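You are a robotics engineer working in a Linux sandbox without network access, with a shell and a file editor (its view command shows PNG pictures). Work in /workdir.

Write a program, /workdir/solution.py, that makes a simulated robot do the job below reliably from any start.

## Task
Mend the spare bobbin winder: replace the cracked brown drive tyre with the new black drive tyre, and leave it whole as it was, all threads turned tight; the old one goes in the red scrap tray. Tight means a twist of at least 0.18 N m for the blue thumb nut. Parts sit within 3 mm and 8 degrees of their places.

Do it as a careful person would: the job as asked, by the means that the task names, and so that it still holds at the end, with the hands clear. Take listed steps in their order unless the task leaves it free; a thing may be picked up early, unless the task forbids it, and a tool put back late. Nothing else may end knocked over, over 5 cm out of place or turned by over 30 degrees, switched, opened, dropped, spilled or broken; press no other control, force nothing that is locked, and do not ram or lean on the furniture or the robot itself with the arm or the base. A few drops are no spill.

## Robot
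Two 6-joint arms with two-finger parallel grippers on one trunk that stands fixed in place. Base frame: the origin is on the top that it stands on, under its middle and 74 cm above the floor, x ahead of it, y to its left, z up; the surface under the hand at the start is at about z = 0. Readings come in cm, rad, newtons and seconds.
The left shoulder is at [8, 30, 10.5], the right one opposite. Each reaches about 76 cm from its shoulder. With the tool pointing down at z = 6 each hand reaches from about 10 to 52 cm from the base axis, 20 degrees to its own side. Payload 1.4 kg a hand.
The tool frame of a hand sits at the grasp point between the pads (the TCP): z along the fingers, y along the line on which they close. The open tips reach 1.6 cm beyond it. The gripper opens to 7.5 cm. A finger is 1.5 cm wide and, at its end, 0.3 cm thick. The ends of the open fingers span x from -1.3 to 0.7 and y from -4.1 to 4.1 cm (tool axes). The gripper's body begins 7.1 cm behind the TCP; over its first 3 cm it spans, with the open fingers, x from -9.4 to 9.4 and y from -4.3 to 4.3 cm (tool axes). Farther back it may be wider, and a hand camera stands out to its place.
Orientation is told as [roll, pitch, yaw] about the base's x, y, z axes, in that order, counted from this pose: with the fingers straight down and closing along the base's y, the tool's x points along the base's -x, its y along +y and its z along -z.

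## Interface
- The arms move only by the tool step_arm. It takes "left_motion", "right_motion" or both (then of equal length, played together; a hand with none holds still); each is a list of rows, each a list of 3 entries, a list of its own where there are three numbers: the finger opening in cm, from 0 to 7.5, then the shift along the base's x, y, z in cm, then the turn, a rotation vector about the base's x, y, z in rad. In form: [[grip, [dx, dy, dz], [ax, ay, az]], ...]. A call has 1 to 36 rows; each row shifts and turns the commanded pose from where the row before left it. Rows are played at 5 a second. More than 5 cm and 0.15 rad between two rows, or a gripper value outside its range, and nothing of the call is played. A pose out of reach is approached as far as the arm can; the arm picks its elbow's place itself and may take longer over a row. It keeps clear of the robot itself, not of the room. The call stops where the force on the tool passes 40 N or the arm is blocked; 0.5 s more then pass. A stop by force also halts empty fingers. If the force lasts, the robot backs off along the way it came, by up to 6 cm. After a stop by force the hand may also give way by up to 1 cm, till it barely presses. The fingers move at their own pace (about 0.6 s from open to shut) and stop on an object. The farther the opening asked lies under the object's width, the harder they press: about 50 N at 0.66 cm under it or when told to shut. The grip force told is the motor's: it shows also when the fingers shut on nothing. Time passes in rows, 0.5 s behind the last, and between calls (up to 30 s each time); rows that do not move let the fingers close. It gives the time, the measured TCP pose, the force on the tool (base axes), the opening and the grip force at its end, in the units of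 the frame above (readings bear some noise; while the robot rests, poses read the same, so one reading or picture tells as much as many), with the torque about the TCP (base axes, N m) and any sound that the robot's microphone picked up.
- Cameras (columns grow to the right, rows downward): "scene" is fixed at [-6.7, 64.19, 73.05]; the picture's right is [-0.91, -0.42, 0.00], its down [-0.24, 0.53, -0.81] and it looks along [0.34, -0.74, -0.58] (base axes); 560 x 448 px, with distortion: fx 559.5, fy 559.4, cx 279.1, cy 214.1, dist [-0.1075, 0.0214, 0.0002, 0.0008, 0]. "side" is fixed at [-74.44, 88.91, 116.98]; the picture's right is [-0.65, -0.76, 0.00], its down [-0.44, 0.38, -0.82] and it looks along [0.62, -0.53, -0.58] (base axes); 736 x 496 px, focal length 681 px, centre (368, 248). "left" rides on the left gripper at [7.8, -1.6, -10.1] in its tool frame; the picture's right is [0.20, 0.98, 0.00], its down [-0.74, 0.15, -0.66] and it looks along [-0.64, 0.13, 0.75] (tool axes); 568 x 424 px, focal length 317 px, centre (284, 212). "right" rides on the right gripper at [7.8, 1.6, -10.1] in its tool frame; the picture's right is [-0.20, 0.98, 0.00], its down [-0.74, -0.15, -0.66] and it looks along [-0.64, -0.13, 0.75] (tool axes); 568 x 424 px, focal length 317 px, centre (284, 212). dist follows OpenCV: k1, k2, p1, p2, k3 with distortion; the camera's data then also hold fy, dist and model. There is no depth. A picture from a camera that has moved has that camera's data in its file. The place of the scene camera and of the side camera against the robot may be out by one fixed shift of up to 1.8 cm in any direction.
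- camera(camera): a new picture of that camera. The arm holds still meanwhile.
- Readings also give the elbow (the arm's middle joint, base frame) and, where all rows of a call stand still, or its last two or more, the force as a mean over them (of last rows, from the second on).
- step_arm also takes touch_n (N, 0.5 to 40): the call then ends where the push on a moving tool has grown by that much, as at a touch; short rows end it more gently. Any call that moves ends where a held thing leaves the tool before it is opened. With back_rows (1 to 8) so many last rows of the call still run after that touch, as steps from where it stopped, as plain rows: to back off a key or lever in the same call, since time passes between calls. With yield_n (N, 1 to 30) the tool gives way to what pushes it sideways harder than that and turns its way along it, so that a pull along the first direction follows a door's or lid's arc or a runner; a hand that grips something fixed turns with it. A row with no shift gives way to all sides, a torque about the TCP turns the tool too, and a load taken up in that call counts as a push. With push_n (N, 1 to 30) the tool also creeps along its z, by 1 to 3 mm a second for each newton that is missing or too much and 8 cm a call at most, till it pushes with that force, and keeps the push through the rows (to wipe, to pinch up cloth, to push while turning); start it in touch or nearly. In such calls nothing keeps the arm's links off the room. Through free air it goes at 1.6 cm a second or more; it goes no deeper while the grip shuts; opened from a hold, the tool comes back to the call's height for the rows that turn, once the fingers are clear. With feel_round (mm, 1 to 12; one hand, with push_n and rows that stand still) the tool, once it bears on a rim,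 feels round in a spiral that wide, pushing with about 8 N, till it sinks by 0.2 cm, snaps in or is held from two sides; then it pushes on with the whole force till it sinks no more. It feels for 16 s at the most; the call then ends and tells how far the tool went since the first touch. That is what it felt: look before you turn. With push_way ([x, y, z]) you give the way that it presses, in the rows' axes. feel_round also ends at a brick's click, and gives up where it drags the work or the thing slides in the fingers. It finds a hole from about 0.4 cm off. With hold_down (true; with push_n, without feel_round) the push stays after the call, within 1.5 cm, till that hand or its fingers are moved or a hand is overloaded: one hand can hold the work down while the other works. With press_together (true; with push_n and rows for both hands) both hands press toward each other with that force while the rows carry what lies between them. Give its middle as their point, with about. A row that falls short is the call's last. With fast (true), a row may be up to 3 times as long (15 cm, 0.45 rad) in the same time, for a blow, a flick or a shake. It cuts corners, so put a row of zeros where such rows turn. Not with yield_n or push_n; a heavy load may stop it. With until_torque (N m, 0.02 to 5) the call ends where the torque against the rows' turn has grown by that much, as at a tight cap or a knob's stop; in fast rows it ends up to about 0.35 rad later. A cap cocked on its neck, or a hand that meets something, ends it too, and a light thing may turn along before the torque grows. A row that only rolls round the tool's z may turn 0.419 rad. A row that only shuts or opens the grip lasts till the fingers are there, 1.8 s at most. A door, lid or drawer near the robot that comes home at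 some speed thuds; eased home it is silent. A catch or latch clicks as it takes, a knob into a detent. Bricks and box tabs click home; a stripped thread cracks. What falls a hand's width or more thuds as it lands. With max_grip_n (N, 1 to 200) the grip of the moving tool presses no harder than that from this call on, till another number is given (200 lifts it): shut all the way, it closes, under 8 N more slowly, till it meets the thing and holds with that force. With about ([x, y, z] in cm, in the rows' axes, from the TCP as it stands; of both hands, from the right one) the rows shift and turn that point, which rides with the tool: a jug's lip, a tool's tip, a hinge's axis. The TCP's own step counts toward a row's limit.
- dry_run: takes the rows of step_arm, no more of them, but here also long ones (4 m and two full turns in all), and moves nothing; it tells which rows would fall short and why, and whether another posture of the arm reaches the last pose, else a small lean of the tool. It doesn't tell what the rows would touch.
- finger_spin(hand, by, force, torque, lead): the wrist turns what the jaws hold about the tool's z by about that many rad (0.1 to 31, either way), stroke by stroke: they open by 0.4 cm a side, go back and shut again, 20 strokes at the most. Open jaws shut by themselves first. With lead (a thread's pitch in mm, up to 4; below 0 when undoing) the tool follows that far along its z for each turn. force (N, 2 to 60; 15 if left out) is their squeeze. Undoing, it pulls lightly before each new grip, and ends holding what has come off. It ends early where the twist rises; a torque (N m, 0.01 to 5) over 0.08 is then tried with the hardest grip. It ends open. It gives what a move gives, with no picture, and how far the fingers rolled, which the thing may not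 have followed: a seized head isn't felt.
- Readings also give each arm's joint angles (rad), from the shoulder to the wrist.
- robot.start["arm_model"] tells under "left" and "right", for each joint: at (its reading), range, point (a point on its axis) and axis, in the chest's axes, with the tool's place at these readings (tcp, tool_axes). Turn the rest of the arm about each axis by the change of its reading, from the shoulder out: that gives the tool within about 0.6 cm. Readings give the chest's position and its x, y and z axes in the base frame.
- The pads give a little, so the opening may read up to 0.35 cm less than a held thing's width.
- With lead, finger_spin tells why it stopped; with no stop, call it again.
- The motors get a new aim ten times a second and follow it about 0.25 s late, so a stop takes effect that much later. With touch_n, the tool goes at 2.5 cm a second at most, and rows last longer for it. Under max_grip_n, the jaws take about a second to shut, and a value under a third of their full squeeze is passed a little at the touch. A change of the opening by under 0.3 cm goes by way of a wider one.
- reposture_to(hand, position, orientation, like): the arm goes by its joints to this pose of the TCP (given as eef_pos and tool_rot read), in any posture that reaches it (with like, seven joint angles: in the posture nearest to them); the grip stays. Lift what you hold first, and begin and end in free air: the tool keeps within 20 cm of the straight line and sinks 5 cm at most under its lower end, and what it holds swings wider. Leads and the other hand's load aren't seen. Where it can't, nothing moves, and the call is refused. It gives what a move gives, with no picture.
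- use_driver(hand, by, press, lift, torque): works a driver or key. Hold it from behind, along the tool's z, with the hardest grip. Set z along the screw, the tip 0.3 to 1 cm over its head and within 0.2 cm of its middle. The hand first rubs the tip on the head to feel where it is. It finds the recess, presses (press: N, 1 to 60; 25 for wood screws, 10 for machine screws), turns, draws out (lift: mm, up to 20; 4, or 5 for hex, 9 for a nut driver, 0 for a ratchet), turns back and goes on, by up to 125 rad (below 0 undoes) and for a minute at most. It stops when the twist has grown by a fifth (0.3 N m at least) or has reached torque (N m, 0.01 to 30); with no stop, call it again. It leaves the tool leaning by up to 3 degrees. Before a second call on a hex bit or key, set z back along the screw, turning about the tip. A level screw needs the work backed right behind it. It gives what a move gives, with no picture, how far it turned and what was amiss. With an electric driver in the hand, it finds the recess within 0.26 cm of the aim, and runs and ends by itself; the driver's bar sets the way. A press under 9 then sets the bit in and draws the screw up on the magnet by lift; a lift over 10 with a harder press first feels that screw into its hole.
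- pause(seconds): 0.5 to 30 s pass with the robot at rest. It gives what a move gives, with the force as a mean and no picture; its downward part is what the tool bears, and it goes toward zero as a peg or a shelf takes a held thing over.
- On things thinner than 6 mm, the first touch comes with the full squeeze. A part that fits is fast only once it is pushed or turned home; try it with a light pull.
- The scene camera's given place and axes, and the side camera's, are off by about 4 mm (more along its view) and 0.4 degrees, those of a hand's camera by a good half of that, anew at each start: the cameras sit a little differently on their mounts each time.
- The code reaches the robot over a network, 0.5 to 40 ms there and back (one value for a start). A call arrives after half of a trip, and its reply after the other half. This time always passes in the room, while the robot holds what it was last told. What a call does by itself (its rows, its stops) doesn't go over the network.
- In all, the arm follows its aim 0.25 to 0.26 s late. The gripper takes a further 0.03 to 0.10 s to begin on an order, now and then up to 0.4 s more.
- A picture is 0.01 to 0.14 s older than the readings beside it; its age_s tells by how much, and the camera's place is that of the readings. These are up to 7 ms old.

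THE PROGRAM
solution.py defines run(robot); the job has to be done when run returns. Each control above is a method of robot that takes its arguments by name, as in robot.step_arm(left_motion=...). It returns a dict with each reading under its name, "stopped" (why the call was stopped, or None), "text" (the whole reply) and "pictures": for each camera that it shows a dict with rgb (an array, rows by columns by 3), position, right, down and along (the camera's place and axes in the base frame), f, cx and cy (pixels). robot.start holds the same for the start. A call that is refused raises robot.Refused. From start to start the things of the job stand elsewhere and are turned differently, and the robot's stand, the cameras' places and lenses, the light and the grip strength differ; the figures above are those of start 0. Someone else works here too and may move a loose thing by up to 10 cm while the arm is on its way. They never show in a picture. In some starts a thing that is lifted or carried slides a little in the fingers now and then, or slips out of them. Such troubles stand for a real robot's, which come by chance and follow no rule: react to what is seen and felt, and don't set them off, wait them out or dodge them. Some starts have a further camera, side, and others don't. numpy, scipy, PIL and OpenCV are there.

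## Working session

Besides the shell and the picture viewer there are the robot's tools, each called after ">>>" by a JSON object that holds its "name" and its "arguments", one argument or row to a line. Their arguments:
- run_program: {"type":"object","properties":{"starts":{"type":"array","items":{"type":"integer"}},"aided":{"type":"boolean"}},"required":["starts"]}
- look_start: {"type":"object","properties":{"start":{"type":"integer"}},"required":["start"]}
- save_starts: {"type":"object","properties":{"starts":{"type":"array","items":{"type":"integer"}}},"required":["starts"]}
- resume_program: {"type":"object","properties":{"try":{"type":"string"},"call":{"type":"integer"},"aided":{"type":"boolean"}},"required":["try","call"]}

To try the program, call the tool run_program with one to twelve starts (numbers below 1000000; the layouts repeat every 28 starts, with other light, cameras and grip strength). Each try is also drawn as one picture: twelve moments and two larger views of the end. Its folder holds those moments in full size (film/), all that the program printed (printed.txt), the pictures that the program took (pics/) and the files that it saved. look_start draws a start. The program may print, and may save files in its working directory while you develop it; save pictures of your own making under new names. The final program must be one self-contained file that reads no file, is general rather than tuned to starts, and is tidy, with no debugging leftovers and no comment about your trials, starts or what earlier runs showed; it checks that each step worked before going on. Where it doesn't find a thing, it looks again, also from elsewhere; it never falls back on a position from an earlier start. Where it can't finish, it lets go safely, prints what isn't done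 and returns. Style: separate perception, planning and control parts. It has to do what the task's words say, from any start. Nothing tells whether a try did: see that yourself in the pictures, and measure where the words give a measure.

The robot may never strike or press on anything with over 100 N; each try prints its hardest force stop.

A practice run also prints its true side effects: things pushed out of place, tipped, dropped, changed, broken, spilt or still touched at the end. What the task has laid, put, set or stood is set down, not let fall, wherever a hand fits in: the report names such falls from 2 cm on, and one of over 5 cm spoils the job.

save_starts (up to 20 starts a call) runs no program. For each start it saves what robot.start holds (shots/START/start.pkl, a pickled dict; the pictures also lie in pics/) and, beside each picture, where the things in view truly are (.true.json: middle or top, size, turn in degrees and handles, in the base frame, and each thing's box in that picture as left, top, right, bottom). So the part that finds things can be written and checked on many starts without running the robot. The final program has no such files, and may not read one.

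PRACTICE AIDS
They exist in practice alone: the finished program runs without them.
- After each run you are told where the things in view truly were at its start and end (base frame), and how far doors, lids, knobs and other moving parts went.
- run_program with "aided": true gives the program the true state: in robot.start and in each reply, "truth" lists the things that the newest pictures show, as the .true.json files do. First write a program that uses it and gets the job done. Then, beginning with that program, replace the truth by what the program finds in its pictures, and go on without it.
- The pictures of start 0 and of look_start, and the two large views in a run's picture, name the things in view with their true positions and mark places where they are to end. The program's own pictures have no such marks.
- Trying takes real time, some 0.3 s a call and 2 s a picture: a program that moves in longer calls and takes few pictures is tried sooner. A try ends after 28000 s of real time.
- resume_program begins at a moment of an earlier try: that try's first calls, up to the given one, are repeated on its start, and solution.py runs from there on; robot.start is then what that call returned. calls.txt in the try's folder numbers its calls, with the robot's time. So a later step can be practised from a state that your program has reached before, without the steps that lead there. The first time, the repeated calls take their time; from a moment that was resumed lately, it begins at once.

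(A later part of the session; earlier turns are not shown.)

```bash
cd /workdir && ls . src dev && wc -l src/*.py && cat dev/build.sh && cat src/a_head.py src/b_shapes.py src/c_view.py
```

```text
.:
__pycache__
dev
pics
runs
shots
solution.py
src
start0
summ.py

dev:
base.py
build.sh
e1.py
e2.py
e3.py
e4.py
fcal.py
lib.py
mont.py
ov.py
ov1.py
rcal.py
scal.py
show.py
t_find.py
t_joint.py
t_lead.py
t_tau.py
tail.py
tr.sh
wcal.py
x_dry.py

src:
a_head.py
b_shapes.py
c_view.py
d_find.py
e_plan.py
f_hand.py
g_job.py
  108 src/a_head.py
  156 src/b_shapes.py
  227 src/c_view.py
  160 src/d_find.py
  269 src/e_plan.py
  200 src/f_hand.py
  523 src/g_job.py
 1643 total
#!/bin/bash
cd /workdir; cat src/*.py > solution.py; [ "$1" = final ] || cat dev/tail.py >> solution.py; [ -n "$2" ] && cat $2 >> solution.py; python -m py_compile solution.py && wc -l solution.py
"""Replace the drive tyre of the spare bobbin winder.

The hands take the thumb nut, the collar, the clamp plate and the old tyre off the spindle, lay the
old tyre in the scrap tray, and build the stack up again round the new tyre.

The arms are soft and read their pose only roughly, so every grasp and every fit is steered by the
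hand cameras: the known outlines of the parts are fitted to the pictures.

Lengths are in cm and angles in rad, in the base frame unless a name says otherwise.
"""
from copy import copy
from dataclasses import dataclass
from functools import cached_property, partial

import cv2
import numpy as np
from scipy.spatial.transform import Rotation

UP = np.array([0.0, 0.0, 1.0])
TOOL_DOWN = np.diag([-1.0, 1.0, -1.0])


# ======================================================================================================
# Geometry
# ======================================================================================================

def unit(vectors):
    vectors = np.asarray(vectors, float)
    return vectors / np.maximum(np.linalg.norm(vectors, axis=-1, keepdims=True), 1e-12)


def length(vector):
    return float(np.linalg.norm(vector))


def wrap(angle):
    return (angle + np.pi) % (2 * np.pi) - np.pi


def turn(vector):
    """Rotation matrix of a rotation vector."""
    return cv2.Rodrigues(np.array(vector, float))[0]


def turn_vector(matrix):
    return Rotation.from_matrix(matrix).as_rotvec()


def angle_between(a, b):
    return float(np.arctan2(length(np.cross(a, b)), np.dot(a, b)))


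def swing(a, b):
    """The least rotation that takes direction a to direction b."""
    return turn(unit(np.cross(a, b)) * angle_between(a, b))


class Pose:
    """A rigid frame: its origin p and its axes as the columns of R."""

    def __init__(self, p=(0, 0, 0), R=None):
        self.p = np.array(p, float)
        self.R = np.eye(3) if R is None else np.array(R, float)

    def __matmul__(self, other):
        return Pose(self.at(other.p), self.R @ other.R)

    def at(self, local):
        return np.asarray(local, float) @ self.R.T + self.p

    def local(self, points):
        return (np.asarray(points, float) - self.p) @ self.R

    def inverse(self):
        return Pose(-self.p @ self.R, self.R.T)

    def shifted(self, shift):
        return Pose(self.p + shift, self.R)

    def moved(self, step):
        return Pose(self.p + step[:3], turn(step[3:]) @ self.R)

    def step_to(self, other):
        return np.r_[other.p - self.p, turn_vector(other.R @ self.R.T)]

    @property
    def axis(self):
        return self.R[:, 2]

    @property
    def yaw(self):
        level = swing(self.axis, UP) @ self.R
        return float(np.arctan2(level[1, 0], level[0, 0]))


def upright(point, yaw=0.0, axis=UP):
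    """The frame at a point that is turned by yaw and then leans its z to the axis."""
    return Pose(point, swing(UP, axis) @ turn(yaw * UP))


def raised(height):
    return Pose(height * UP)


def level_distance(a, b):
    return length(np.subtract(a[:2], b[:2]))


# ======================================================================================================
# Perception: shapes
# ======================================================================================================

def line_samples(start, end, weight, spacing=0.2):
    """Edge samples along a straight line, as rows of point, tangent and weight."""
    start, end = np.asarray(start, float), np.asarray(end, float)
    count = max(1, int(length(end - start) / spacing))
    points = start + np.outer((np.arange(count) + 0.5) / count, end - start)
    return np.c_[points, np.tile(np.r_[unit(end - start), weight], (count, 1))]


class Turned:
    """A shape that is round about its z axis.

    drums: (radius, bottom, top) of the cylinders it is stacked from; rims: (radius, height, weight) of
    the circles that show as edges; bore: radius of the hole through it.
    """

    def __init__(self, drums, rims, bore=0.0):
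        self.drums, self.rims, self.bore = drums, rims, bore
        self.radius = max(drum[0] for drum in drums)
        self.height = max(drum[2] for drum in drums)

    def edges(self, eye):
        rows = []
        for radius, height, weight in self.rims:
            angle = np.linspace(0, 2 * np.pi, int(16 + 32 * radius), endpoint=False)
            cos, sin, one = np.cos(angle), np.sin(angle), np.ones_like(angle)
            rows.append(np.c_[radius * cos, radius * sin, height * one, -sin, cos, 0 * one, weight * one])
        for radius, bottom, top in self.drums:
            if length(eye[:2]) > 1.5 * radius and top - bottom > 0.5:
                for side in (-1, 1):
                    angle = np.arctan2(eye[1], eye[0]) + side * np.arccos(radius / length(eye[:2]))
                    x, y = radius * np.cos(angle), radius * np.sin(angle)
                    rows.append(line_samples((x, y, bottom), (x, y, top), 0.7))
        return np.vstack(rows)

    def hides(self, points, eye, margin):
        """Which of the points lie behind the shape, grown by the margin, as seen from the eye."""
        way = eye - points
        rise = np.where(np.abs(way[:, 2]) < 1e-6, 1e-6, way[:, 2])
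        nearest = -np.sum(points[:, :2] * way[:, :2], 1) / np.maximum(np.sum(way[:, :2] ** 2, 1), 1e-9)

        def radius_at(share):
            return np.linalg.norm(points[:, :2] + share[:, None] * way[:, :2], axis=1)

        hidden = np.zeros(len(points), bool)
        for radius, bottom, top in self.drums:
            ends = np.stack([bottom - margin - points[:, 2], top + margin - points[:, 2]]) / rise
            first, last = np.clip(np.sort(ends, axis=0), 0, 1)
            meets = radius_at(np.clip(nearest, first, last)) < radius + margin
            through = np.maximum(radius_at(first), radius_at(last)) < self.bore - margin
            hidden |= (last > first) & meets & ~through
        return hidden


class Block:
    """A box with rounded edges."""

    def __init__(self, middle, size, rounding):
        self.middle, self.half, self.rounding = np.array(middle, float), np.array(size) / 2, rounding

    def edges(self, eye):
        core, rows = self.half - self.rounding, []
        for along, across in ((0, [1, 2]), (1, [0, 2]), (2, [0, 1])):
            for signs in ((1, 1), (1, -1), (-1, 1), (-1, -1)):
                corner = self.middle[across] + core[across] * signs
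                sight = eye[across] - corner
                for side in (-1, 1):
                    angle = np.arctan2(sight[1], sight[0]) + side * np.arccos(min(1, self.rounding / length(sight)))
                    normal = np.array([np.cos(angle), np.sin(angle)])
                    if np.all(normal * signs >= 0):
                        start, end = self.middle - core, self.middle + core
                        start[across] = end[across] = corner + self.rounding * normal
                        on_ground = along != 2 and signs[1] < 0
                        rows.append(line_samples(start, end, 0.4 if on_ground else 1.0))
        return np.vstack(rows)

    def hides(self, points, eye, margin):
        return np.zeros(len(points), bool)


class Fingers:
    """The two fingers at an opening, in the tool frame; y counts outward from a finger's inner face."""

    OUTER = np.array([(0.57, 2.39, -6.0), (0.57, 2.39, -5.12), (0.57, 0.74, -1.19), (0.54, 0.26, 1.61)])
    INNER = np.array([(0.34, 0.02, 1.61), (-0.71, -0.05, 1.37), (-5.24, 0.21, -3.74)])
    ROOT = np.array([(0.55, 0.0, -6.1), (0.55, 0.0, -7.5), (0.3, 2.5, -7.5)])

    def __init__(self, opening):
        self.opening = opening

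    def place(self, corners, side):
        return (corners + (0, self.opening / 2, 0)) * (1, side, 1)

    def faces(self):
        front = np.vstack([self.OUTER, self.INNER[:1], self.ROOT])
        inner = np.vstack([self.INNER, (-6.0, 0.0, -6.1), self.ROOT[:1]])
        return [self.place(face, side) for face in (front, inner) for side in (-1, 1)]

    def edges(self, eye):
        lines = [self.place(self.OUTER[1:], side) for side in (-1, 1)]
        lines += [self.place(self.INNER, side) for side in (-1, 1) if self.opening / 2 - side * eye[1] > 1.9]
        return np.vstack([line_samples(a, b, 1.0, 0.1)[1:-1] for line in lines for a, b in zip(line, line[1:])])

    def hides(self, points, eye, margin):
        return np.zeros(len(points), bool)


NUT_SHAPE = Turned([(1.43, 0.15, 1.58), (1.55, 0.33, 1.4)],
                   [(1.458, 0.151, 0.7), (1.45, 1.584, 1.0), (0.42, 1.49, 1.0)], bore=0.52)
COLLAR_SHAPE = Turned([(0.99, 0.02, 1.0)], [(0.993, 0.01, 0.7), (1.006, 1.006, 1.0), (0.448, 1.046, 1.0)], bore=0.45)
PLATE_SHAPE = Turned([(2.3, 0.0, 0.29), (1.2, 0.29, 1.28)],
                     [(2.304, 0.3, 1.0), (1.206, 1.284, 0.4), (0.44, 1.35, 1.0)], bore=0.45)
TYRE_SHAPE = Turned([(2.5, 0.0, 1.12), (2.78, 0.19, 0.9)],
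                    [(2.786, 0.18, 1.0), (2.803, 0.907, 1.0), (1.54, 1.12, 1.0), (1.54, 0.0, 0.5)], bore=1.54)
HUB_SHAPE = Turned([(2.2, 3.8, 4.12), (1.37, 4.12, 5.16), (0.39, 5.16, 8.54)],
                   [(2.24, 4.12, 0.5), (1.376, 5.168, 0.3), (0.41, 8.543, 0.5)])
BOBBIN_SHAPE = Turned([(1.04, 4.4, 4.5)], [(1.04, 4.515, 0.5)])
BODY_SHAPE = Block((2.18, 0.0, 1.7), (13.69, 8.49, 3.0), 0.73)

MAT_TOP = 1.2
BODY_HEIGHT = 3.15
HUB_HEIGHT = 5.3
SPINDLE_HEIGHT = 8.7
THREAD_PITCH = 0.125
BOBBIN_PLACE = Pose((7.0, 1.4, 0.0))
TRAY_SIZE = (12.0, 10.0)
TRAY_FLOOR, TRAY_HEIGHT = 0.4, 2.2


@dataclass(frozen=True)
class Part:
    name: str
    shape: Turned
    colour: str
    seat: float        # height of its underside over the winder's foot when it is in place
    width: float       # across the band by which it is gripped
    tip_height: float  # of the fingertips over its underside when it is gripped
    gap: float         # by which the fingers open beyond its width to go round it on the mat


NUT = Part("blue thumb nut", NUT_SHAPE, "blue", 7.9, 3.15, 0.1, 2.0)
COLLAR = Part("brass collar", COLLAR_SHAPE, "brass", 6.8, 2.0, 0.2, 2.0)
PLATE = Part("clamp plate", PLATE_SHAPE, "steel", 5.4, 2.4, 0.45, 1.2)
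OLD_TYRE = Part("cracked brown tyre", TYRE_SHAPE, "brown", 4.2, 5.6, 0.0, 1.9)
NEW_TYRE = Part("new black tyre", TYRE_SHAPE, "black", 4.2, 5.6, 0.0, 1.9)


def winder_model(stack):
    """The winder with a stack on it (part: height); its origin is the foot of the spindle's axis."""
    fixed = [(BODY_SHAPE, Pose()), (HUB_SHAPE, Pose()), (BOBBIN_SHAPE, BOBBIN_PLACE)]
    return fixed + [(part.shape, raised(height)) for part, height in stack.items()]


# ======================================================================================================
# Perception: pictures and outline fitting
# ======================================================================================================

class View:
    """A picture with its camera; for a hand camera also the tool's pose and the fingers in view."""

    def __init__(self, picture, tool=None, opening=None, mount=None):
        self.rgb = np.asarray(picture["rgb"])
        self.camera = Pose(picture["position"], np.c_[picture["right"], picture["down"], picture["along"]])
        self.tool, self.fingers = tool, None if opening is None else Fingers(opening)
        if mount is not None:
            self.camera = tool @ mount
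        self.focal = np.array([picture["f"], picture.get("fy", picture["f"])])
        self.centre = np.array([picture["cx"], picture["cy"]]) - 0.5
        self.radial = np.asarray(picture.get("dist", (0.0, 0.0)), float)[:2]

    def taken_from(self, tool):
        """The same picture, with the tool that took it at another pose."""
        view = copy(self)
        view.tool, view.camera = tool, tool @ self.tool.inverse() @ self.camera
        return view

    def stretch(self, flat):
        square = np.minimum(np.sum(flat ** 2, -1, keepdims=True), 1.5)
        return 1 + self.radial[0] * square + self.radial[1] * square ** 2

    def project(self, points):
        local = self.camera.local(points)
        flat = local[..., :2] / np.maximum(local[..., 2:], 0.3)
        return flat * self.stretch(flat) * self.focal + self.centre

    def ray(self, pixels):
        flat = seen = (np.asarray(pixels, float) - self.centre) / self.focal
        for _ in range(6):
            flat = seen / self.stretch(flat)
        return unit(np.concatenate([flat, np.ones_like(flat[..., :1])], -1) @ self.camera.R.T)

    def on_level(self, pixels, height):
        """Where the rays through the pixels meet a level plane."""
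        ray = self.ray(pixels)
        return self.camera.p + ray * (height - self.camera.p[2]) / np.minimum(ray[..., 2:], -1e-3)

    def scale(self, point):
        """Pixels to a centimetre at a point."""
        return self.focal[0] / max(self.camera.local(point)[2], 1.0)

    @cached_property
    def clear(self):
        """Mask of the pixels that are off the picture's border and not covered by the hand itself."""
        mask = np.zeros(self.rgb.shape[:2], np.uint8)
        mask[2:-2, 2:-2] = 1
        if self.fingers is not None:
            mask[int(0.8 * len(mask)):] = 0
            for face in self.fingers.faces():
                cv2.fillPoly(mask, [np.round(self.project(self.tool.at(face))).astype(np.int32)], 0)
        return cv2.erode(mask, np.ones((5, 5), np.uint8))

    def sees(self, points):
        return read_pixels(self.clear, self.project(points)) > 0

    @cached_property
    def slopes(self):
        """Change of brightness and of two colour differences, across and down, against the local light."""
        red, green, blue = cv2.split(cv2.GaussianBlur(self.rgb.astype(np.float32), (0, 0), 0.7))
        grey = (red + green + blue) / 3
        planes = cv2.merge([grey, 1.3 * (red - green), 1.1 * (blue - (red + green) / 2)])
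        light = cv2.GaussianBlur(grey, (0, 0), 8)[..., None] + 40
        return [cv2.Scharr(planes, cv2.CV_32F, *way) / (32 * light) for way in ((1, 0), (0, 1))]

    @cached_property
    def colours(self):
        """Masks of the colours that matter, with the green mat as the reference for tint and brightness."""
        red, green, blue = cv2.split(np.log(cv2.GaussianBlur(self.rgb.astype(np.float32), (0, 0), 1.0) + 6))
        warm, cold, bright = red - green, blue - green, (red + green + blue) / 3 - 4.45
        mat = (warm < -0.22) & (cold < -0.05)
        if mat.sum() > 1500:
            warm = warm - np.clip(np.median(warm[mat]) + 0.35, -0.08, 0.08)
            cold = cold - np.clip(np.median(cold[mat]) + 0.18, -0.1, 0.1)
            bright = bright - np.median(bright[mat])
        neutral = (np.abs(warm) < 0.17) & (np.abs(cold) < 0.2)
        return {
            "green": (warm < -0.17) & (cold < 0.0) & (cold > -0.5),
            "blue": (warm < -0.2) & (cold > 0.38),
            "red": (warm > 0.6) & (cold > -0.45),
            "brass": (warm > -0.1) & (warm < 0.6) & (cold < -0.62),
            "brown": (warm > 0.16) & (warm < 0.6) & (cold < -0.25) & (cold > -0.7),
            "black": neutral & (bright < -0.15),
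            "steel": neutral & (cold > -0.05),
            "grey": neutral & (bright > -0.2),
        }

    def edge_strength(self, pixels, normals):
        """Sharpness of edges at rows of pixels, each row taken across its own normal."""
        grid = np.ascontiguousarray(pixels, np.float32)
        across, down = (cv2.remap(slope, grid, None, cv2.INTER_CUBIC) for slope in self.slopes)
        normals = normals.astype(np.float32)
        change = across * normals[:, None, :1] + down * normals[:, None, 1:]
        return np.sqrt(np.einsum("ijk,ijk->ij", change, change))


def read_pixels(image, pixels):
    """Values of a one-channel image at pixels; 0 outside it."""
    column, row = np.round(np.moveaxis(pixels, -1, 0)).astype(int)
    inside = (column >= 0) & (column < image.shape[1]) & (row >= 0) & (row < image.shape[0])
    return np.where(inside, image[row * inside, column * inside], 0)


EDGE_LEVEL = 0.025
MIN_SAMPLES = 20


def edge_vote(strength):
    return strength ** 2 / (strength ** 2 + EDGE_LEVEL ** 2)


class Outline:
    """The edges of a model (pairs of a shape and its pose in the model) that a view can see.

    covers: further pairs of a shape and its pose in the base frame, which may stand in front.
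    """

    def __init__(self, view, model, pose, covers=()):
        placed = [(shape, pose @ seat) for shape, seat in model]
        rows = []
        for number, (shape, frame) in enumerate(placed):
            edges = shape.edges(frame.local(view.camera.p))
            rows.append(np.c_[frame.at(edges[:, :3]), edges[:, 3:6] @ frame.R.T, edges[:, 6], np.full(len(edges), number)])
        rows = np.vstack(rows)
        rows = rows[view.sees(rows[:, :3])]
        for number, (shape, frame) in enumerate(placed + list(covers)):
            margin = np.where(rows[:, 7] == number, -0.01, 0.1)
            rows = rows[~shape.hides(frame.local(rows[:, :3]), frame.local(view.camera.p), margin)]
        self.view, self.points, self.weights = view, rows[:, :3], rows[:, 6]
        self.pixels = view.project(self.points)
        tangents = unit(view.project(self.points + 0.01 * rows[:, 3:6]) - self.pixels)
        self.normals = tangents[:, ::-1] * (1, -1)

    def __len__(self):
        return len(self.points)

    def votes(self, shifts, stride=1):
        """How well the outline lies on edges of the picture after each shift (pixels), from 0 to 1."""
        pixels, normals, weights = self.pixels[::stride, None] + shifts, self.normals[::stride], self.weights[::stride]
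        across = self.view.edge_strength(pixels, normals)
        along = self.view.edge_strength(pixels, normals[:, ::-1] * (1, -1))
        return weights @ edge_vote(np.maximum(across - along, 0)) / weights.sum()

    def edges_near(self, reach, count):
        """For each sample the strongest edges within reach along its normal: their offsets and votes."""
        offsets = np.arange(-reach - 0.5, reach + 0.6, 0.5)
        strength = self.view.edge_strength(self.pixels[:, None] + offsets[:, None] * self.normals[:, None], self.normals)
        before, here, after = strength[:, :-2], strength[:, 1:-1], strength[:, 2:]
        strongest = cv2.dilate(np.ascontiguousarray(here), np.ones((1, 15), np.uint8)) + 1e-6
        votes = edge_vote(here) * np.sqrt(here / strongest) * ((here >= before) & (here > after))
        places = offsets[1:-1] + np.clip(0.25 * (after - before) / np.maximum(2 * here - before - after, 1e-6), -0.5, 0.5)
        best = np.argsort(-votes, axis=1)[:, :count]
        return np.take_along_axis(places, best, 1), np.take_along_axis(votes, best, 1)

    def motion(self, origin):
        """Pixels that each sample moves along its normal for a shift of the model and a turn about origin."""
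        shifts = np.stack([np.sum((self.view.project(self.points + step) - self.pixels) * self.normals, 1) / 0.01
                           for step in 0.01 * np.eye(3)], 1)
        return np.c_[shifts, np.cross(self.points - origin, shifts)]


@dataclass
class Fit:
    pose: Pose
    quality: float
    samples: int


def spread_of(level, height, tilt, heading=1e-3):
    """Standard deviations of a pose: its shift and its turn along the base's axes."""
    return np.array([level, level, height, tilt, tilt, heading])


def slide_outline(view, model, pose, reach, covers=()):
    """The pose, shifted level by up to reach, at which the model lies best on the picture's edges."""
    outline = Outline(view, model, pose, covers)
    if len(outline) < MIN_SAMPLES:
        return pose
    anchor = outline.points.mean(0)
    span = reach * view.scale(anchor)
    steps = 1.5 * np.arange(-int(span / 1.5), int(span / 1.5) + 1)
    shifts = np.stack(np.meshgrid(steps, steps), -1).reshape(-1, 2)
    shifts = shifts[np.linalg.norm(shifts, axis=1) <= span]
    votes = outline.votes(shifts, 1 + len(outline) // 150) * (1 - 0.1 * np.sum(shifts ** 2, 1) / span ** 2)
    return pose.shifted(view.on_level(view.project(anchor) + shifts[np.argmax(votes)], anchor[2]) - anchor)


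def fit_round(outlines, pose, expected, spread, reach, tries):
    """One linearised round of fitting, from several trial poses at once; gives the best."""
    motion = np.vstack([outline.motion(pose.p) for outline in outlines])
    weights = np.concatenate([outline.weights for outline in outlines])
    offsets, votes = map(np.vstack, zip(*(outline.edges_near(3 * reach + 1, 4) for outline in outlines)))
    hold, wanted = np.diag(1 / spread ** 2), pose.step_to(expected)
    scatter = np.linalg.inv(hold + 6 * motion.T @ motion / (len(motion) * (1.3 * reach) ** 2))
    steps = np.random.default_rng(0).standard_normal((tries, 6)) @ np.linalg.cholesky(scatter).T
    steps[0] = 0
    for width in np.geomspace(max(0.7 * reach, 1.0), 0.9, 4 + 2 * int(reach)):
        gaps = offsets - (steps @ motion.T)[..., None]
        shares = votes / (1 + (gaps / (1.5 * width)) ** 2) ** 3
        shares *= weights[:, None] / (shares.sum(2, keepdims=True) + 0.3) / (2 * width)
        matrices = hold + (motion.T * shares.sum(2)[:, None]) @ motion
        steps = np.linalg.solve(matrices, (hold @ wanted + (shares * offsets).sum(2) @ motion)[..., None])[..., 0]
    support = np.max(votes * np.exp(-0.5 * (offsets - (steps @ motion.T)[..., None]) ** 2), 2) @ weights
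    best = np.argmax(support - np.sum(((steps - wanted) / spread) ** 2, 1))
    return Fit(pose.moved(steps[best]), support[best] / weights.sum(), len(weights))


def fit_outline(scenes, expected, spread, start=None, reach=3):
    """Fit one pose to scenes of (view, model, covers), held near the expected pose within the spread.

    reach: by about how many pixels the outline at the start pose may be off.
    """
    fit = Fit(start or expected, 0.0, 0)
    for width, tries in ((reach, 12 * reach), (1, 1), (1, 1)):
        outlines = [Outline(view, model, fit.pose, covers) for view, model, covers in scenes]
        outlines = [outline for outline in outlines if len(outline) >= MIN_SAMPLES]
        if not outlines:
            return Fit(fit.pose, 0.0, 0)
        fit = fit_round(outlines, fit.pose, expected, spread, width, tries)
    return fit
```

```bash
cd /workdir && cat src/d_find.py
```

```text
# ======================================================================================================
# Perception: finding things
# ======================================================================================================

CELL = 0.3
CELLS = np.stack(np.meshgrid(np.arange(0, 60, CELL), np.arange(-45, 45, CELL), indexing="ij"), -1)
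WINDER_QUALITY, PART_QUALITY = 0.55, 0.45


def from_above(view, colour, height, covers=()):
    """Which cells of the table, taken at a height, the view sees, and which of these have the colour."""
    points = np.dstack([CELLS, np.full(CELLS.shape[:2], height)])
    pixels = view.project(points)
    seen = read_pixels(view.clear, pixels) > 0
    seen &= np.linalg.norm(CELLS - view.camera.p[:2], axis=2) < 2.5 * (view.camera.p[2] - height)
    for shape, pose in covers:
        seen[seen] = ~shape.hides(pose.local(points[seen]), pose.local(view.camera.p), 0.3)
    return seen, seen & (read_pixels(view.colours[colour], pixels) > 0)


def cell_sums(mask, kernel):
    return cv2.filter2D(mask.astype(np.float32), -1, kernel.astype(np.float32), borderType=cv2.BORDER_CONSTANT)


def kernel_cells(radius):
    steps = CELL * np.arange(-int(radius / CELL) - 1, int(radius / CELL) + 2)
    return np.meshgrid(steps, steps, indexing="ij")


def ring_kernel(inner, outer):
    radius = np.hypot(*kernel_cells(outer))
    ring = (radius >= inner) & (radius <= outer)
    return ring / ring.sum()


def spot_part(view, part, underside):
    """Likely places of a part, as (score, point): patches of its colour and size, the best first."""
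    shape = part.shape
    seen, match = from_above(view, part.colour, underside + 0.6 * shape.height)
    face, around = ring_kernel(shape.bore, shape.radius), ring_kernel(shape.radius + 0.7, shape.radius + 1.7)
    score = cell_sums(match, face) / np.maximum(cell_sums(seen, face), 0.75)
    score -= cell_sums(match, around) / np.maximum(cell_sums(seen, around), 0.1)
    found = []
    while len(found) < 3 and score.max() > 0.4:
        cell = np.unravel_index(np.argmax(score), score.shape)
        found.append((float(score[cell]), np.r_[CELLS[cell], underside]))
        score[np.linalg.norm(CELLS - CELLS[cell], axis=2) < 2 * shape.radius + 1] = 0
    return found


def best_rectangle(evidence, size):
    """The place and turn of a rectangle that covers the most evidence, as (mean evidence, pose on the mat)."""
    (x, y), best = kernel_cells(length(size) / 2), None
    for yaw in np.arange(0, np.pi, np.pi / 24):
        along, across = x * np.cos(yaw) + y * np.sin(yaw), y * np.cos(yaw) - x * np.sin(yaw)
        kernel = (np.abs(along) < size[0] / 2) & (np.abs(across) < size[1] / 2)
        score = cell_sums(evidence, kernel / kernel.sum())
        cell = np.unravel_index(np.argmax(score), score.shape)
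        if best is None or score[cell] > best[0]:
            best = float(score[cell]), upright(np.r_[CELLS[cell], MAT_TOP], yaw)
    return best


def spot_tray(view, covers=()):
    """The share of the red tray that shows in a view, and the pose of its foot."""
    seen, red = from_above(view, "red", MAT_TOP + TRAY_HEIGHT - 0.6, covers)
    filled = cv2.morphologyEx(red.astype(np.uint8), cv2.MORPH_CLOSE, np.ones((5, 5), np.uint8)) > 0
    return best_rectangle(filled - 0.35 * (seen & ~filled), np.add(TRAY_SIZE, 0.4))


def spot_winder(view, near, within):
    """The two places at which the spindle may stand, going by the grey body on the green mat."""
    grey, green = (from_above(view, colour, MAT_TOP + BODY_HEIGHT / 2)[1] for colour in ("grey", "green"))
    close = np.linalg.norm(CELLS - near[:2], axis=2) < within + 8
    score, body = best_rectangle(close * (grey - 1.0 * green), 2 * BODY_SHAPE.half[:2] + 1)
    return [body.at((side * BODY_SHAPE.middle[0], 0, 0)) for side in (-1, 1)] if score > 0.2 else []


def colour_share(view, part, pose, covers=()):
    """How much of what can be seen of a part at this pose has the part's colour."""
    angle = np.linspace(0, 2 * np.pi, 40, endpoint=False)
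    radius, _, top = max(part.shape.drums)
    points = pose.at(np.c_[0.9 * radius * np.cos(angle), 0.9 * radius * np.sin(angle), np.full(40, top)])
    shown = view.sees(points)
    for shape, frame in covers:
        shown &= ~shape.hides(frame.local(points), frame.local(view.camera.p), 0.02)
    return float(read_pixels(view.colours[part.colour], view.project(points[shown])).mean()) if shown.sum() > 3 else 0.0


def track(view, model, expected, spread, enough, covers=()):
    """Fit a model near its expected pose, and in a wider field if that fit isn't good enough."""
    fit = fit_outline([(view, model, covers)], expected, spread)
    if fit.quality < enough:
        start = slide_outline(view, model, expected, 1.5, covers)
        wider = fit_outline([(view, model, covers)], start, 2 * spread, reach=5)
        fit = wider if wider.quality > fit.quality + 0.02 else fit
    return fit


def acquire_part(view, part, near, within, covers=()):
    """Find a loose part in a close view, however it leans; None if it isn't there."""
    for _, point in spot_part(view, part, near[2]):
        if level_distance(point, near) > within:
            continue
        model, middle = [(part.shape, Pose())], point + 0.6 * part.shape.height * UP
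        axes = [UP] + [unit((0.4 * np.cos(a), 0.4 * np.sin(a), 1)) for a in np.arange(6) * np.pi / 3]
        fits = []
        for axis in axes:
            guess = slide_outline(view, model, upright(middle - 0.6 * part.shape.height * axis, 0, axis), 0.8, covers)
            fits.append(fit_outline([(view, model, covers)], guess, spread_of(1.0, 0.6, 0.05 if axis is UP else 0.2), reach=5))
            if fits[0].quality > 0.7:
                break
        best = max(fits, key=lambda fit: fit.quality + 0.04 * (fit is fits[0]))
        if best.quality > PART_QUALITY and colour_share(view, part, best.pose, covers) > 0.5:
            return best.pose
    return None


def acquire_winder(view, stack, foot):
    """Find the winder, whichever way it is turned, with its spindle standing about at foot."""
    corners = np.array([(x, y, BODY_HEIGHT) for x in np.linspace(-4, 8.4, 12) for y in np.linspace(-3.6, 3.6, 7)])

    def greyness(yaw):
        points = upright(foot, yaw).at(corners)
        pixels = view.project(points[view.sees(points)])
        return read_pixels(view.colours["grey"], pixels).sum() - 4.0 * read_pixels(view.colours["green"], pixels).sum()

    yaws = np.arange(0, 2 * np.pi, np.pi / 36)
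    scores = np.array([greyness(yaw) for yaw in yaws])
    model, fits = winder_model(stack), []
    for _ in range(4):
        yaw = yaws[np.argmax(scores)]
        scores[np.abs(wrap(yaws - yaw)) < 0.5] = -np.inf
        guess = slide_outline(view, model, upright(foot, yaw), 1.5)
        fit = fit_outline([(view, model, ())], guess, spread_of(1.0, 0.6, 0.07, 0.15), reach=8)
        fits.append(fit_outline([(view, model, ())], guess, spread_of(1.0, 0.6, 0.07, 0.15), fit.pose, reach=5))
    best = max(fits, key=lambda fit: fit.quality * fit.samples ** 0.3)
    return best if best.samples > 150 else Fit(best.pose, 0.0, 0)


def track_held(view, held):
    """Fit a part between the fingers; gives its pose in the grip frame."""
    view, model = view.taken_from(GRIP.inverse()), [(held.part.shape, Pose())]
    spread = np.array([0.15, 0.04, 0.1, 0.02, 0.03, 1e-3])
    fit = fit_outline([(view, model, ())], held.pose, spread)
    if fit.quality < 0.65:
        wider = fit_outline([(view, model, ())], held.pose, np.array([0.5, 0.05, 0.4, 0.05, 0.3, 1e-3]), reach=10)
        fit = wider if wider.quality > fit.quality + 0.1 else fit
    return fit


def height_on_spindle(view, part, winder, lowest, highest, covers=()):
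    """The height, within a range, at which a part sits on the spindle, and the quality of that fit."""
    model, heights = [(part.shape, Pose())], np.arange(lowest, highest + 0.01, 0.05)
    outlines = [Outline(view, model, winder @ raised(height), covers) for height in heights]
    votes = [outline.votes(np.zeros((1, 2)))[0] if len(outline) >= MIN_SAMPLES else 0 for outline in outlines]
    fit = fit_outline([(view, model, covers)], winder @ raised(heights[np.argmax(votes)]), spread_of(0.02, 0.2, 0.01), reach=2)
    return winder.local(fit.pose.p)[2], fit.quality * (colour_share(view, part, fit.pose, covers) > 0.4)
```

```bash
cd /workdir && cat src/e_plan.py
```

```text
# ======================================================================================================
# Planning
# ======================================================================================================

# The grip frame sits between the fingertips, z up along a held part's axis, x away from the camera.
# The tool leans against it so that the wrist stands over the part, which spares the wrist's range.
GRIP_SLANT = 0.22
GRIP = Pose((-0.04, 0.0, 1.72), turn((0, GRIP_SLANT, 0)) @ TOOL_DOWN)
WIDE_OPEN = 7.5
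JOINT_MARGIN = 0.07


class Arm:
    """An arm's kinematics, and what is known of how its true pose departs from the one it reads."""

    MOVING = [0, 1, 3, 4, 5, 6]

    def __init__(self, model, chest):
        self.points = np.array(model["point"])[self.MOVING] + chest
        self.axes = unit(np.array(model["axis"])[self.MOVING])
        self.rest = np.array(model["at"])[self.MOVING]
        self.ranges = np.array(model["range"])[self.MOVING]
        self.rest_tool = Pose(np.add(model["tcp"], chest), np.transpose(model["tool_axes"]))
        self.base = self.points[0]
        wrist = self.points[5] + self.axes[5] * np.dot(self.points[4] - self.points[5], self.axes[5])
        self.wrist = self.rest_tool.local(wrist)
        self.links = np.linalg.norm(np.diff(np.vstack([self.points[1:4], wrist]), axis=0), axis=1)
        self.rest_bends = self.bends(self.rest_tool)
        self.shift, self.lean = np.zeros(3), np.zeros(3)

    def bearing(self, point):
        return float(np.arctan2(point[1] - self.base[1], point[0] - self.base[0]))

    def lean_at(self, point):
        return turn(turn(self.bearing(point) * UP) @ self.lean)

    def true_tool(self, read):
        return Pose(read.p + self.shift, self.lean_at(read.p) @ read.R)

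    def read_tool(self, grip):
        tool = grip @ GRIP.inverse()
        return Pose(tool.p - self.shift, self.lean_at(tool.p - self.shift).T @ tool.R)

    def correct(self, read, truth):
        """Take it from now on that the tool, when it reads as given, is at the true pose."""
        self.shift = truth.p - read.p
        self.lean = turn(-self.bearing(read.p) * UP) @ turn_vector(truth.R @ read.R.T)

    def bends(self, tool):
        """The joints' angles, up to their zeros and senses, that give a tool pose; None if out of reach."""
        upper, fore, neck = self.links
        wrist = tool.at(self.wrist)
        bearing = self.bearing(wrist)
        axes = turn(-bearing * UP) @ tool.R
        dip = np.arctan2(axes[0, 2], axes[2, 2]) % (2 * np.pi)
        out = level_distance(wrist, self.base) - level_distance(self.points[1], self.base) - neck * np.sin(dip)
        up = wrist[2] - self.points[1, 2] - neck * np.cos(dip)
        fold = (out ** 2 + up ** 2 - upper ** 2 - fore ** 2) / (2 * upper * fore)
        if abs(fold) > 0.97:
            return None
        elbow = np.arccos(fold)
        shoulder = np.arctan2(out, up) - np.arctan2(fore * np.sin(elbow), upper + fore * fold)
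        back = np.array([np.cos(dip), 0, -np.sin(dip)])
        roll = np.arctan2(back @ axes[:, 1], back @ axes[:, 0])
        return np.array([bearing * self.axes[0, 2], shoulder, elbow, dip - shoulder - elbow, -np.arcsin(axes[1, 2]), -roll])

    def margin(self, grip):
        """How far the joints stay from their ends at a pose of the grip; below 0 where it can't be reached."""
        bends = self.bends(self.read_tool(grip))
        if bends is None:
            return -1.0
        joints = self.rest + bends - self.rest_bends
        return float(np.min([joints - self.ranges[:, 0], self.ranges[:, 1] - joints])) - JOINT_MARGIN

    def eased(self, grip, pivot=None):
        """The pose, leaned toward the shoulder about the pivot as far as it takes to reach it."""
        pivot = grip.p if pivot is None else pivot
        sideways = turn(self.bearing(grip.p) * UP)[:, 1]
        for angle in np.arange(0, 0.8, 0.04):
            lean = turn(-angle * sideways)
            leaned = Pose(pivot + lean @ (grip.p - pivot), lean @ grip.R)
            if self.margin(leaned) > -JOINT_MARGIN / 2:
                return leaned
        return grip

    def jacobian(self, joints):
        """Shift and turn of the tool for a small turn of each joint."""
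        frame, points, axes = Pose(), [], []
        for point, axis, angle in zip(self.points, self.axes, joints - self.rest):
            points.append(frame.at(point))
            axes.append(frame.R @ axis)
            frame = frame @ Pose(point, turn(axis * angle)) @ Pose(-point)
        return np.c_[np.cross(axes, frame.at(self.rest_tool.p) - np.array(points)), axes].T


def hand_hull(opening, held=None):
    """Points on the outside of the fingers, the gripper, the camera and a held part, in the grip frame."""
    points = [(x, y, -8.5) for x in (6.3, 9.4) for y in (-3, 0, 3)]
    for z, back, thick in ((1.6, -0.8, 0.3), (0.2, -1.8, 0.5), (-1.2, -3.1, 0.8), (-3.0, -4.7, 1.6), (-5.1, -6.6, 2.5)):
        points += [(x, side * (opening / 2 + y), z) for x in np.linspace(back, 0.6, 4) for y in (0, thick) for side in (-1, 1)]
    points += [(x, y * max(opening / 2 + 2.5, 4.3), -6.6) for x in np.linspace(-9.4, 0.6, 6) for y in np.linspace(-1, 1, 7)]
    points = GRIP.local(points)
    if held is not None:
        angle = np.arange(12) * np.pi / 6
        rim = held.part.shape.radius * np.c_[np.cos(angle), np.sin(angle), 0 * angle]
        points = np.vstack([points, held.pose.at(rim)])
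    return points


@dataclass
class Obstacle:
    """An upright prism over a rectangle that is grown by a radius."""
    pose: Pose
    half: tuple
    radius: float
    top: float

    def distance(self, points):
        local = (points[..., :2] - self.pose.p[:2]) @ self.pose.R[:2, :2]
        return np.linalg.norm(np.maximum(np.abs(local) - self.half, 0), axis=-1) - self.radius


ROBOT_ITSELF = [Obstacle(Pose(), (0, 0), 5.5, 60.0), Obstacle(Pose((6, 30, 0)), (0, 0), 6.5, 18.0),
                Obstacle(Pose((6, -30, 0)), (0, 0), 6.5, 18.0)]


class Bench:
    """Where things were last seen."""

    def __init__(self):
        self.winder = self.tray = None
        self.stack = {part: part.seat for part in (OLD_TYRE, PLATE, COLLAR, NUT)}
        self.loose = {}
        self.bare_mat = np.zeros(CELLS.shape[:2], bool)

    def on_spindle(self, height):
        return self.winder @ raised(height)

    def obstacles(self, but=()):
        found = [Obstacle(Pose(pose.p), (0, 0), part.shape.radius,
                          pose.p[2] + part.shape.height + part.shape.radius * length(pose.axis[:2]))
                 for part, pose in self.loose.items() if part not in but]
        if self.tray is not None and "tray" not in but:
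            found.append(Obstacle(self.tray, np.divide(TRAY_SIZE, 2), 0.0, MAT_TOP + TRAY_HEIGHT))
        if self.winder is not None and "winder" not in but:
            foot = self.winder.p[2]
            found += [Obstacle(self.winder @ Pose(BODY_SHAPE.middle), BODY_SHAPE.half[:2], 0.0, foot + BODY_HEIGHT + 0.5),
                      Obstacle(self.winder @ BOBBIN_PLACE, (0, 0), 1.1, foot + 5.4),
                      Obstacle(self.winder, (0, 0), HUB_SHAPE.radius, foot + HUB_HEIGHT),
                      Obstacle(self.winder, (0, 0), 0.8, foot + SPINDLE_HEIGHT)]
            found += [Obstacle(self.winder, (0, 0), part.shape.radius, foot + height + part.shape.height + 0.15)
                      for part, height in self.stack.items()]
        return found


def tray_walls(tray):
    x, y = np.divide(TRAY_SIZE, 2)
    return [Obstacle(tray @ Pose(middle), half, 0.3, MAT_TOP + TRAY_HEIGHT + 3)
            for middle, half in (((x, 0, 0), (0, y)), ((-x, 0, 0), (0, y)), ((0, y, 0), (x, 0)), ((0, -y, 0), (x, 0)))]


def room(points, obstacles):
    """The least clearance between points and obstacles."""
    return min(float(np.maximum(thing.distance(points), points[:, 2] - thing.top).min()) for thing in obstacles)


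def lift_needed(points, obstacles, beside=2.2, above=1.2):
    """How far the points must rise to pass over the obstacles."""
    return max([0.0] + [float(np.max((thing.top + above - points[:, 2]) * (thing.distance(points) < beside)))
                        for thing in obstacles])


def plan_route(arm, start, goal, hull, obstacles):
    """Waypoints that rise from the start, pass low over what is in the way, and come down on the goal."""
    twists = [wrap(pose.yaw - arm.bearing(pose.p)) for pose in (start, goal)]
    count = 2 + int(max(level_distance(start.p, goal.p) / 1.5, abs(twists[1] - twists[0]) / 0.12))
    poses = []
    for share in np.linspace(0, 1, count):
        point = start.p + share * (goal.p - start.p)
        yaw = arm.bearing(point) + twists[0] + share * (twists[1] - twists[0])
        poses.append(upright(point, yaw, unit(start.axis + share * (goal.axis - start.axis))))
    heights = np.array([pose.p[2] + lift_needed(pose.at(hull), obstacles) for pose in poses])
    heights = np.minimum(np.maximum.accumulate(heights), np.maximum.accumulate(heights[::-1])[::-1])
    return [arm.eased(Pose(np.r_[pose.p[:2], height], pose.R)) for pose, height in zip(poses, heights)] + [goal]


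def plan_swivel(start, goal, angle):
    """Waypoints from one pose to another close by that turn about the upright the long way, by about the angle."""
    angle += wrap(goal.yaw - start.yaw - angle)
    return [upright(start.p + share * (goal.p - start.p), start.yaw + share * angle,
                    unit(start.axis + share * (goal.axis - start.axis)))
            for share in np.linspace(0, 1, int(abs(angle) / 0.125) + 2)[1:]]


def plan_grasp(arm, place, hull, obstacles, yaws=None):
    """The best way to turn the grip at a place, as (score, pose); None if no way is in reach and clear."""
    best, bearing = None, arm.bearing(place.p)
    for yaw in bearing + np.linspace(-1.8, 1.8, 19) if yaws is None else yaws:
        grip = upright(place.p, yaw, place.axis)
        margin = min(arm.margin(grip.shifted(rise * UP + 1.5 * unit(place.p - arm.base))) for rise in (0, 5))
        margin = min(margin, arm.margin(grip))
        if margin < 0:
            continue
        clearance = room(grip.at(hull), obstacles + ROBOT_ITSELF)
        score = min(clearance, 2.5) + 6 * min(margin, 0.2) - 0.3 * abs(wrap(yaw - bearing)) - 8 * abs(grip.R[2, 1])
        if clearance > 0.15 and (best is None or score > best[0]):
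            best = score, grip
    return best


def plan_scrapping(arm, tray):
    """The grip that lays the old tyre in the middle of the tray, as plan_grasp gives it."""
    hull = hand_hull(OLD_TYRE.width + 0.8)
    place = Pose(tray.at((TRAY_FLOOR + OLD_TYRE.tip_height) * UP))
    yaws = [yaw for yaw in arm.bearing(place.p) + np.linspace(-1.8, 1.8, 25)
            if room(upright(place.p, yaw).at(hull), ROBOT_ITSELF) > 2]
    return plan_grasp(arm, place, hull[hull[:, 2] < 2.2], tray_walls(tray), yaws)


def plan_strokes(arm, winder):
    """The widest range of the grip's yaw in which the arm reaches the whole length of the spindle."""
    bearing = arm.bearing(winder.p)
    best, run = (bearing, bearing), []
    for yaw in bearing + np.arange(-1.8, 1.81, 0.1):
        if all(arm.margin(upright(winder.at(height * UP), yaw, winder.axis)) > 0 for height in (4.0, SPINDLE_HEIGHT + 1.2)):
            run.append(yaw)
            if run[-1] - run[0] > best[1] - best[0]:
                best = run[0], run[-1]
        else:
            run = []
    return best


def plan_parking(bench, arms, part):
    """A bare spot of the mat near the winder at which all the arms can grip the part; None if there is none."""
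    obstacles, hull = bench.obstacles(but=(part,)), hand_hull(part.width + 2.2)
    bare = cv2.morphologyEx(bench.bare_mat.astype(np.uint8), cv2.MORPH_CLOSE, np.ones((3, 3), np.uint8))
    free = CELL * cv2.distanceTransform(bare, cv2.DIST_L2, 5)
    for thing in obstacles:
        free = np.minimum(free, thing.distance(CELLS))
    spots, free = CELLS[::4, ::4].reshape(-1, 2), free[::4, ::4].ravel() - part.shape.radius
    merit = np.minimum(free, 3.5) - 0.1 * np.linalg.norm(spots - bench.winder.p[:2], axis=1)
    for arm in arms:
        merit -= 0.25 * np.maximum(np.linalg.norm(spots - arm.base[:2], axis=1) - 40, 0)
    choices = []
    for index in [index for index in np.argsort(-merit) if free[index] > 0.8][:150]:
        grasps = [plan_grasp(arm, Pose(np.r_[spots[index], MAT_TOP + part.tip_height]), hull, obstacles) for arm in arms]
        if all(grasps):
            choices.append((merit[index] + min(grasp[0] for grasp in grasps), index))
        if len(choices) == 20:
            break
    return np.r_[spots[max(choices)[1]], MAT_TOP] if choices else None


def plan_view(arm, point, height, hull, obstacles):
    """A pose of the grip, about so high over a point, from which the camera sees it clear of the fingers."""
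    best, bearing = None, arm.bearing(point)
    for twist in np.linspace(-1.6, 1.6, 9):
        ahead = turn((bearing + twist) * UP)[:, 0]
        grip = arm.eased(upright(point + height * UP - (0.6 * height - 3.8) * ahead, bearing + twist), point)
        grip = grip.shifted(lift_needed(grip.at(hull), obstacles) * UP)
        grip = arm.eased(grip)
        score = (min(room(grip.at(hull), ROBOT_ITSELF), 4.0) - 0.5 * abs(twist) - 4 * angle_between(grip.axis, UP)
                 - 0.3 * abs(grip.p[2] - point[2] - height) - 20 * (arm.margin(grip) < -JOINT_MARGIN / 2))
        if best is None or score > best[0]:
            best = score, grip
    return best[1]
```

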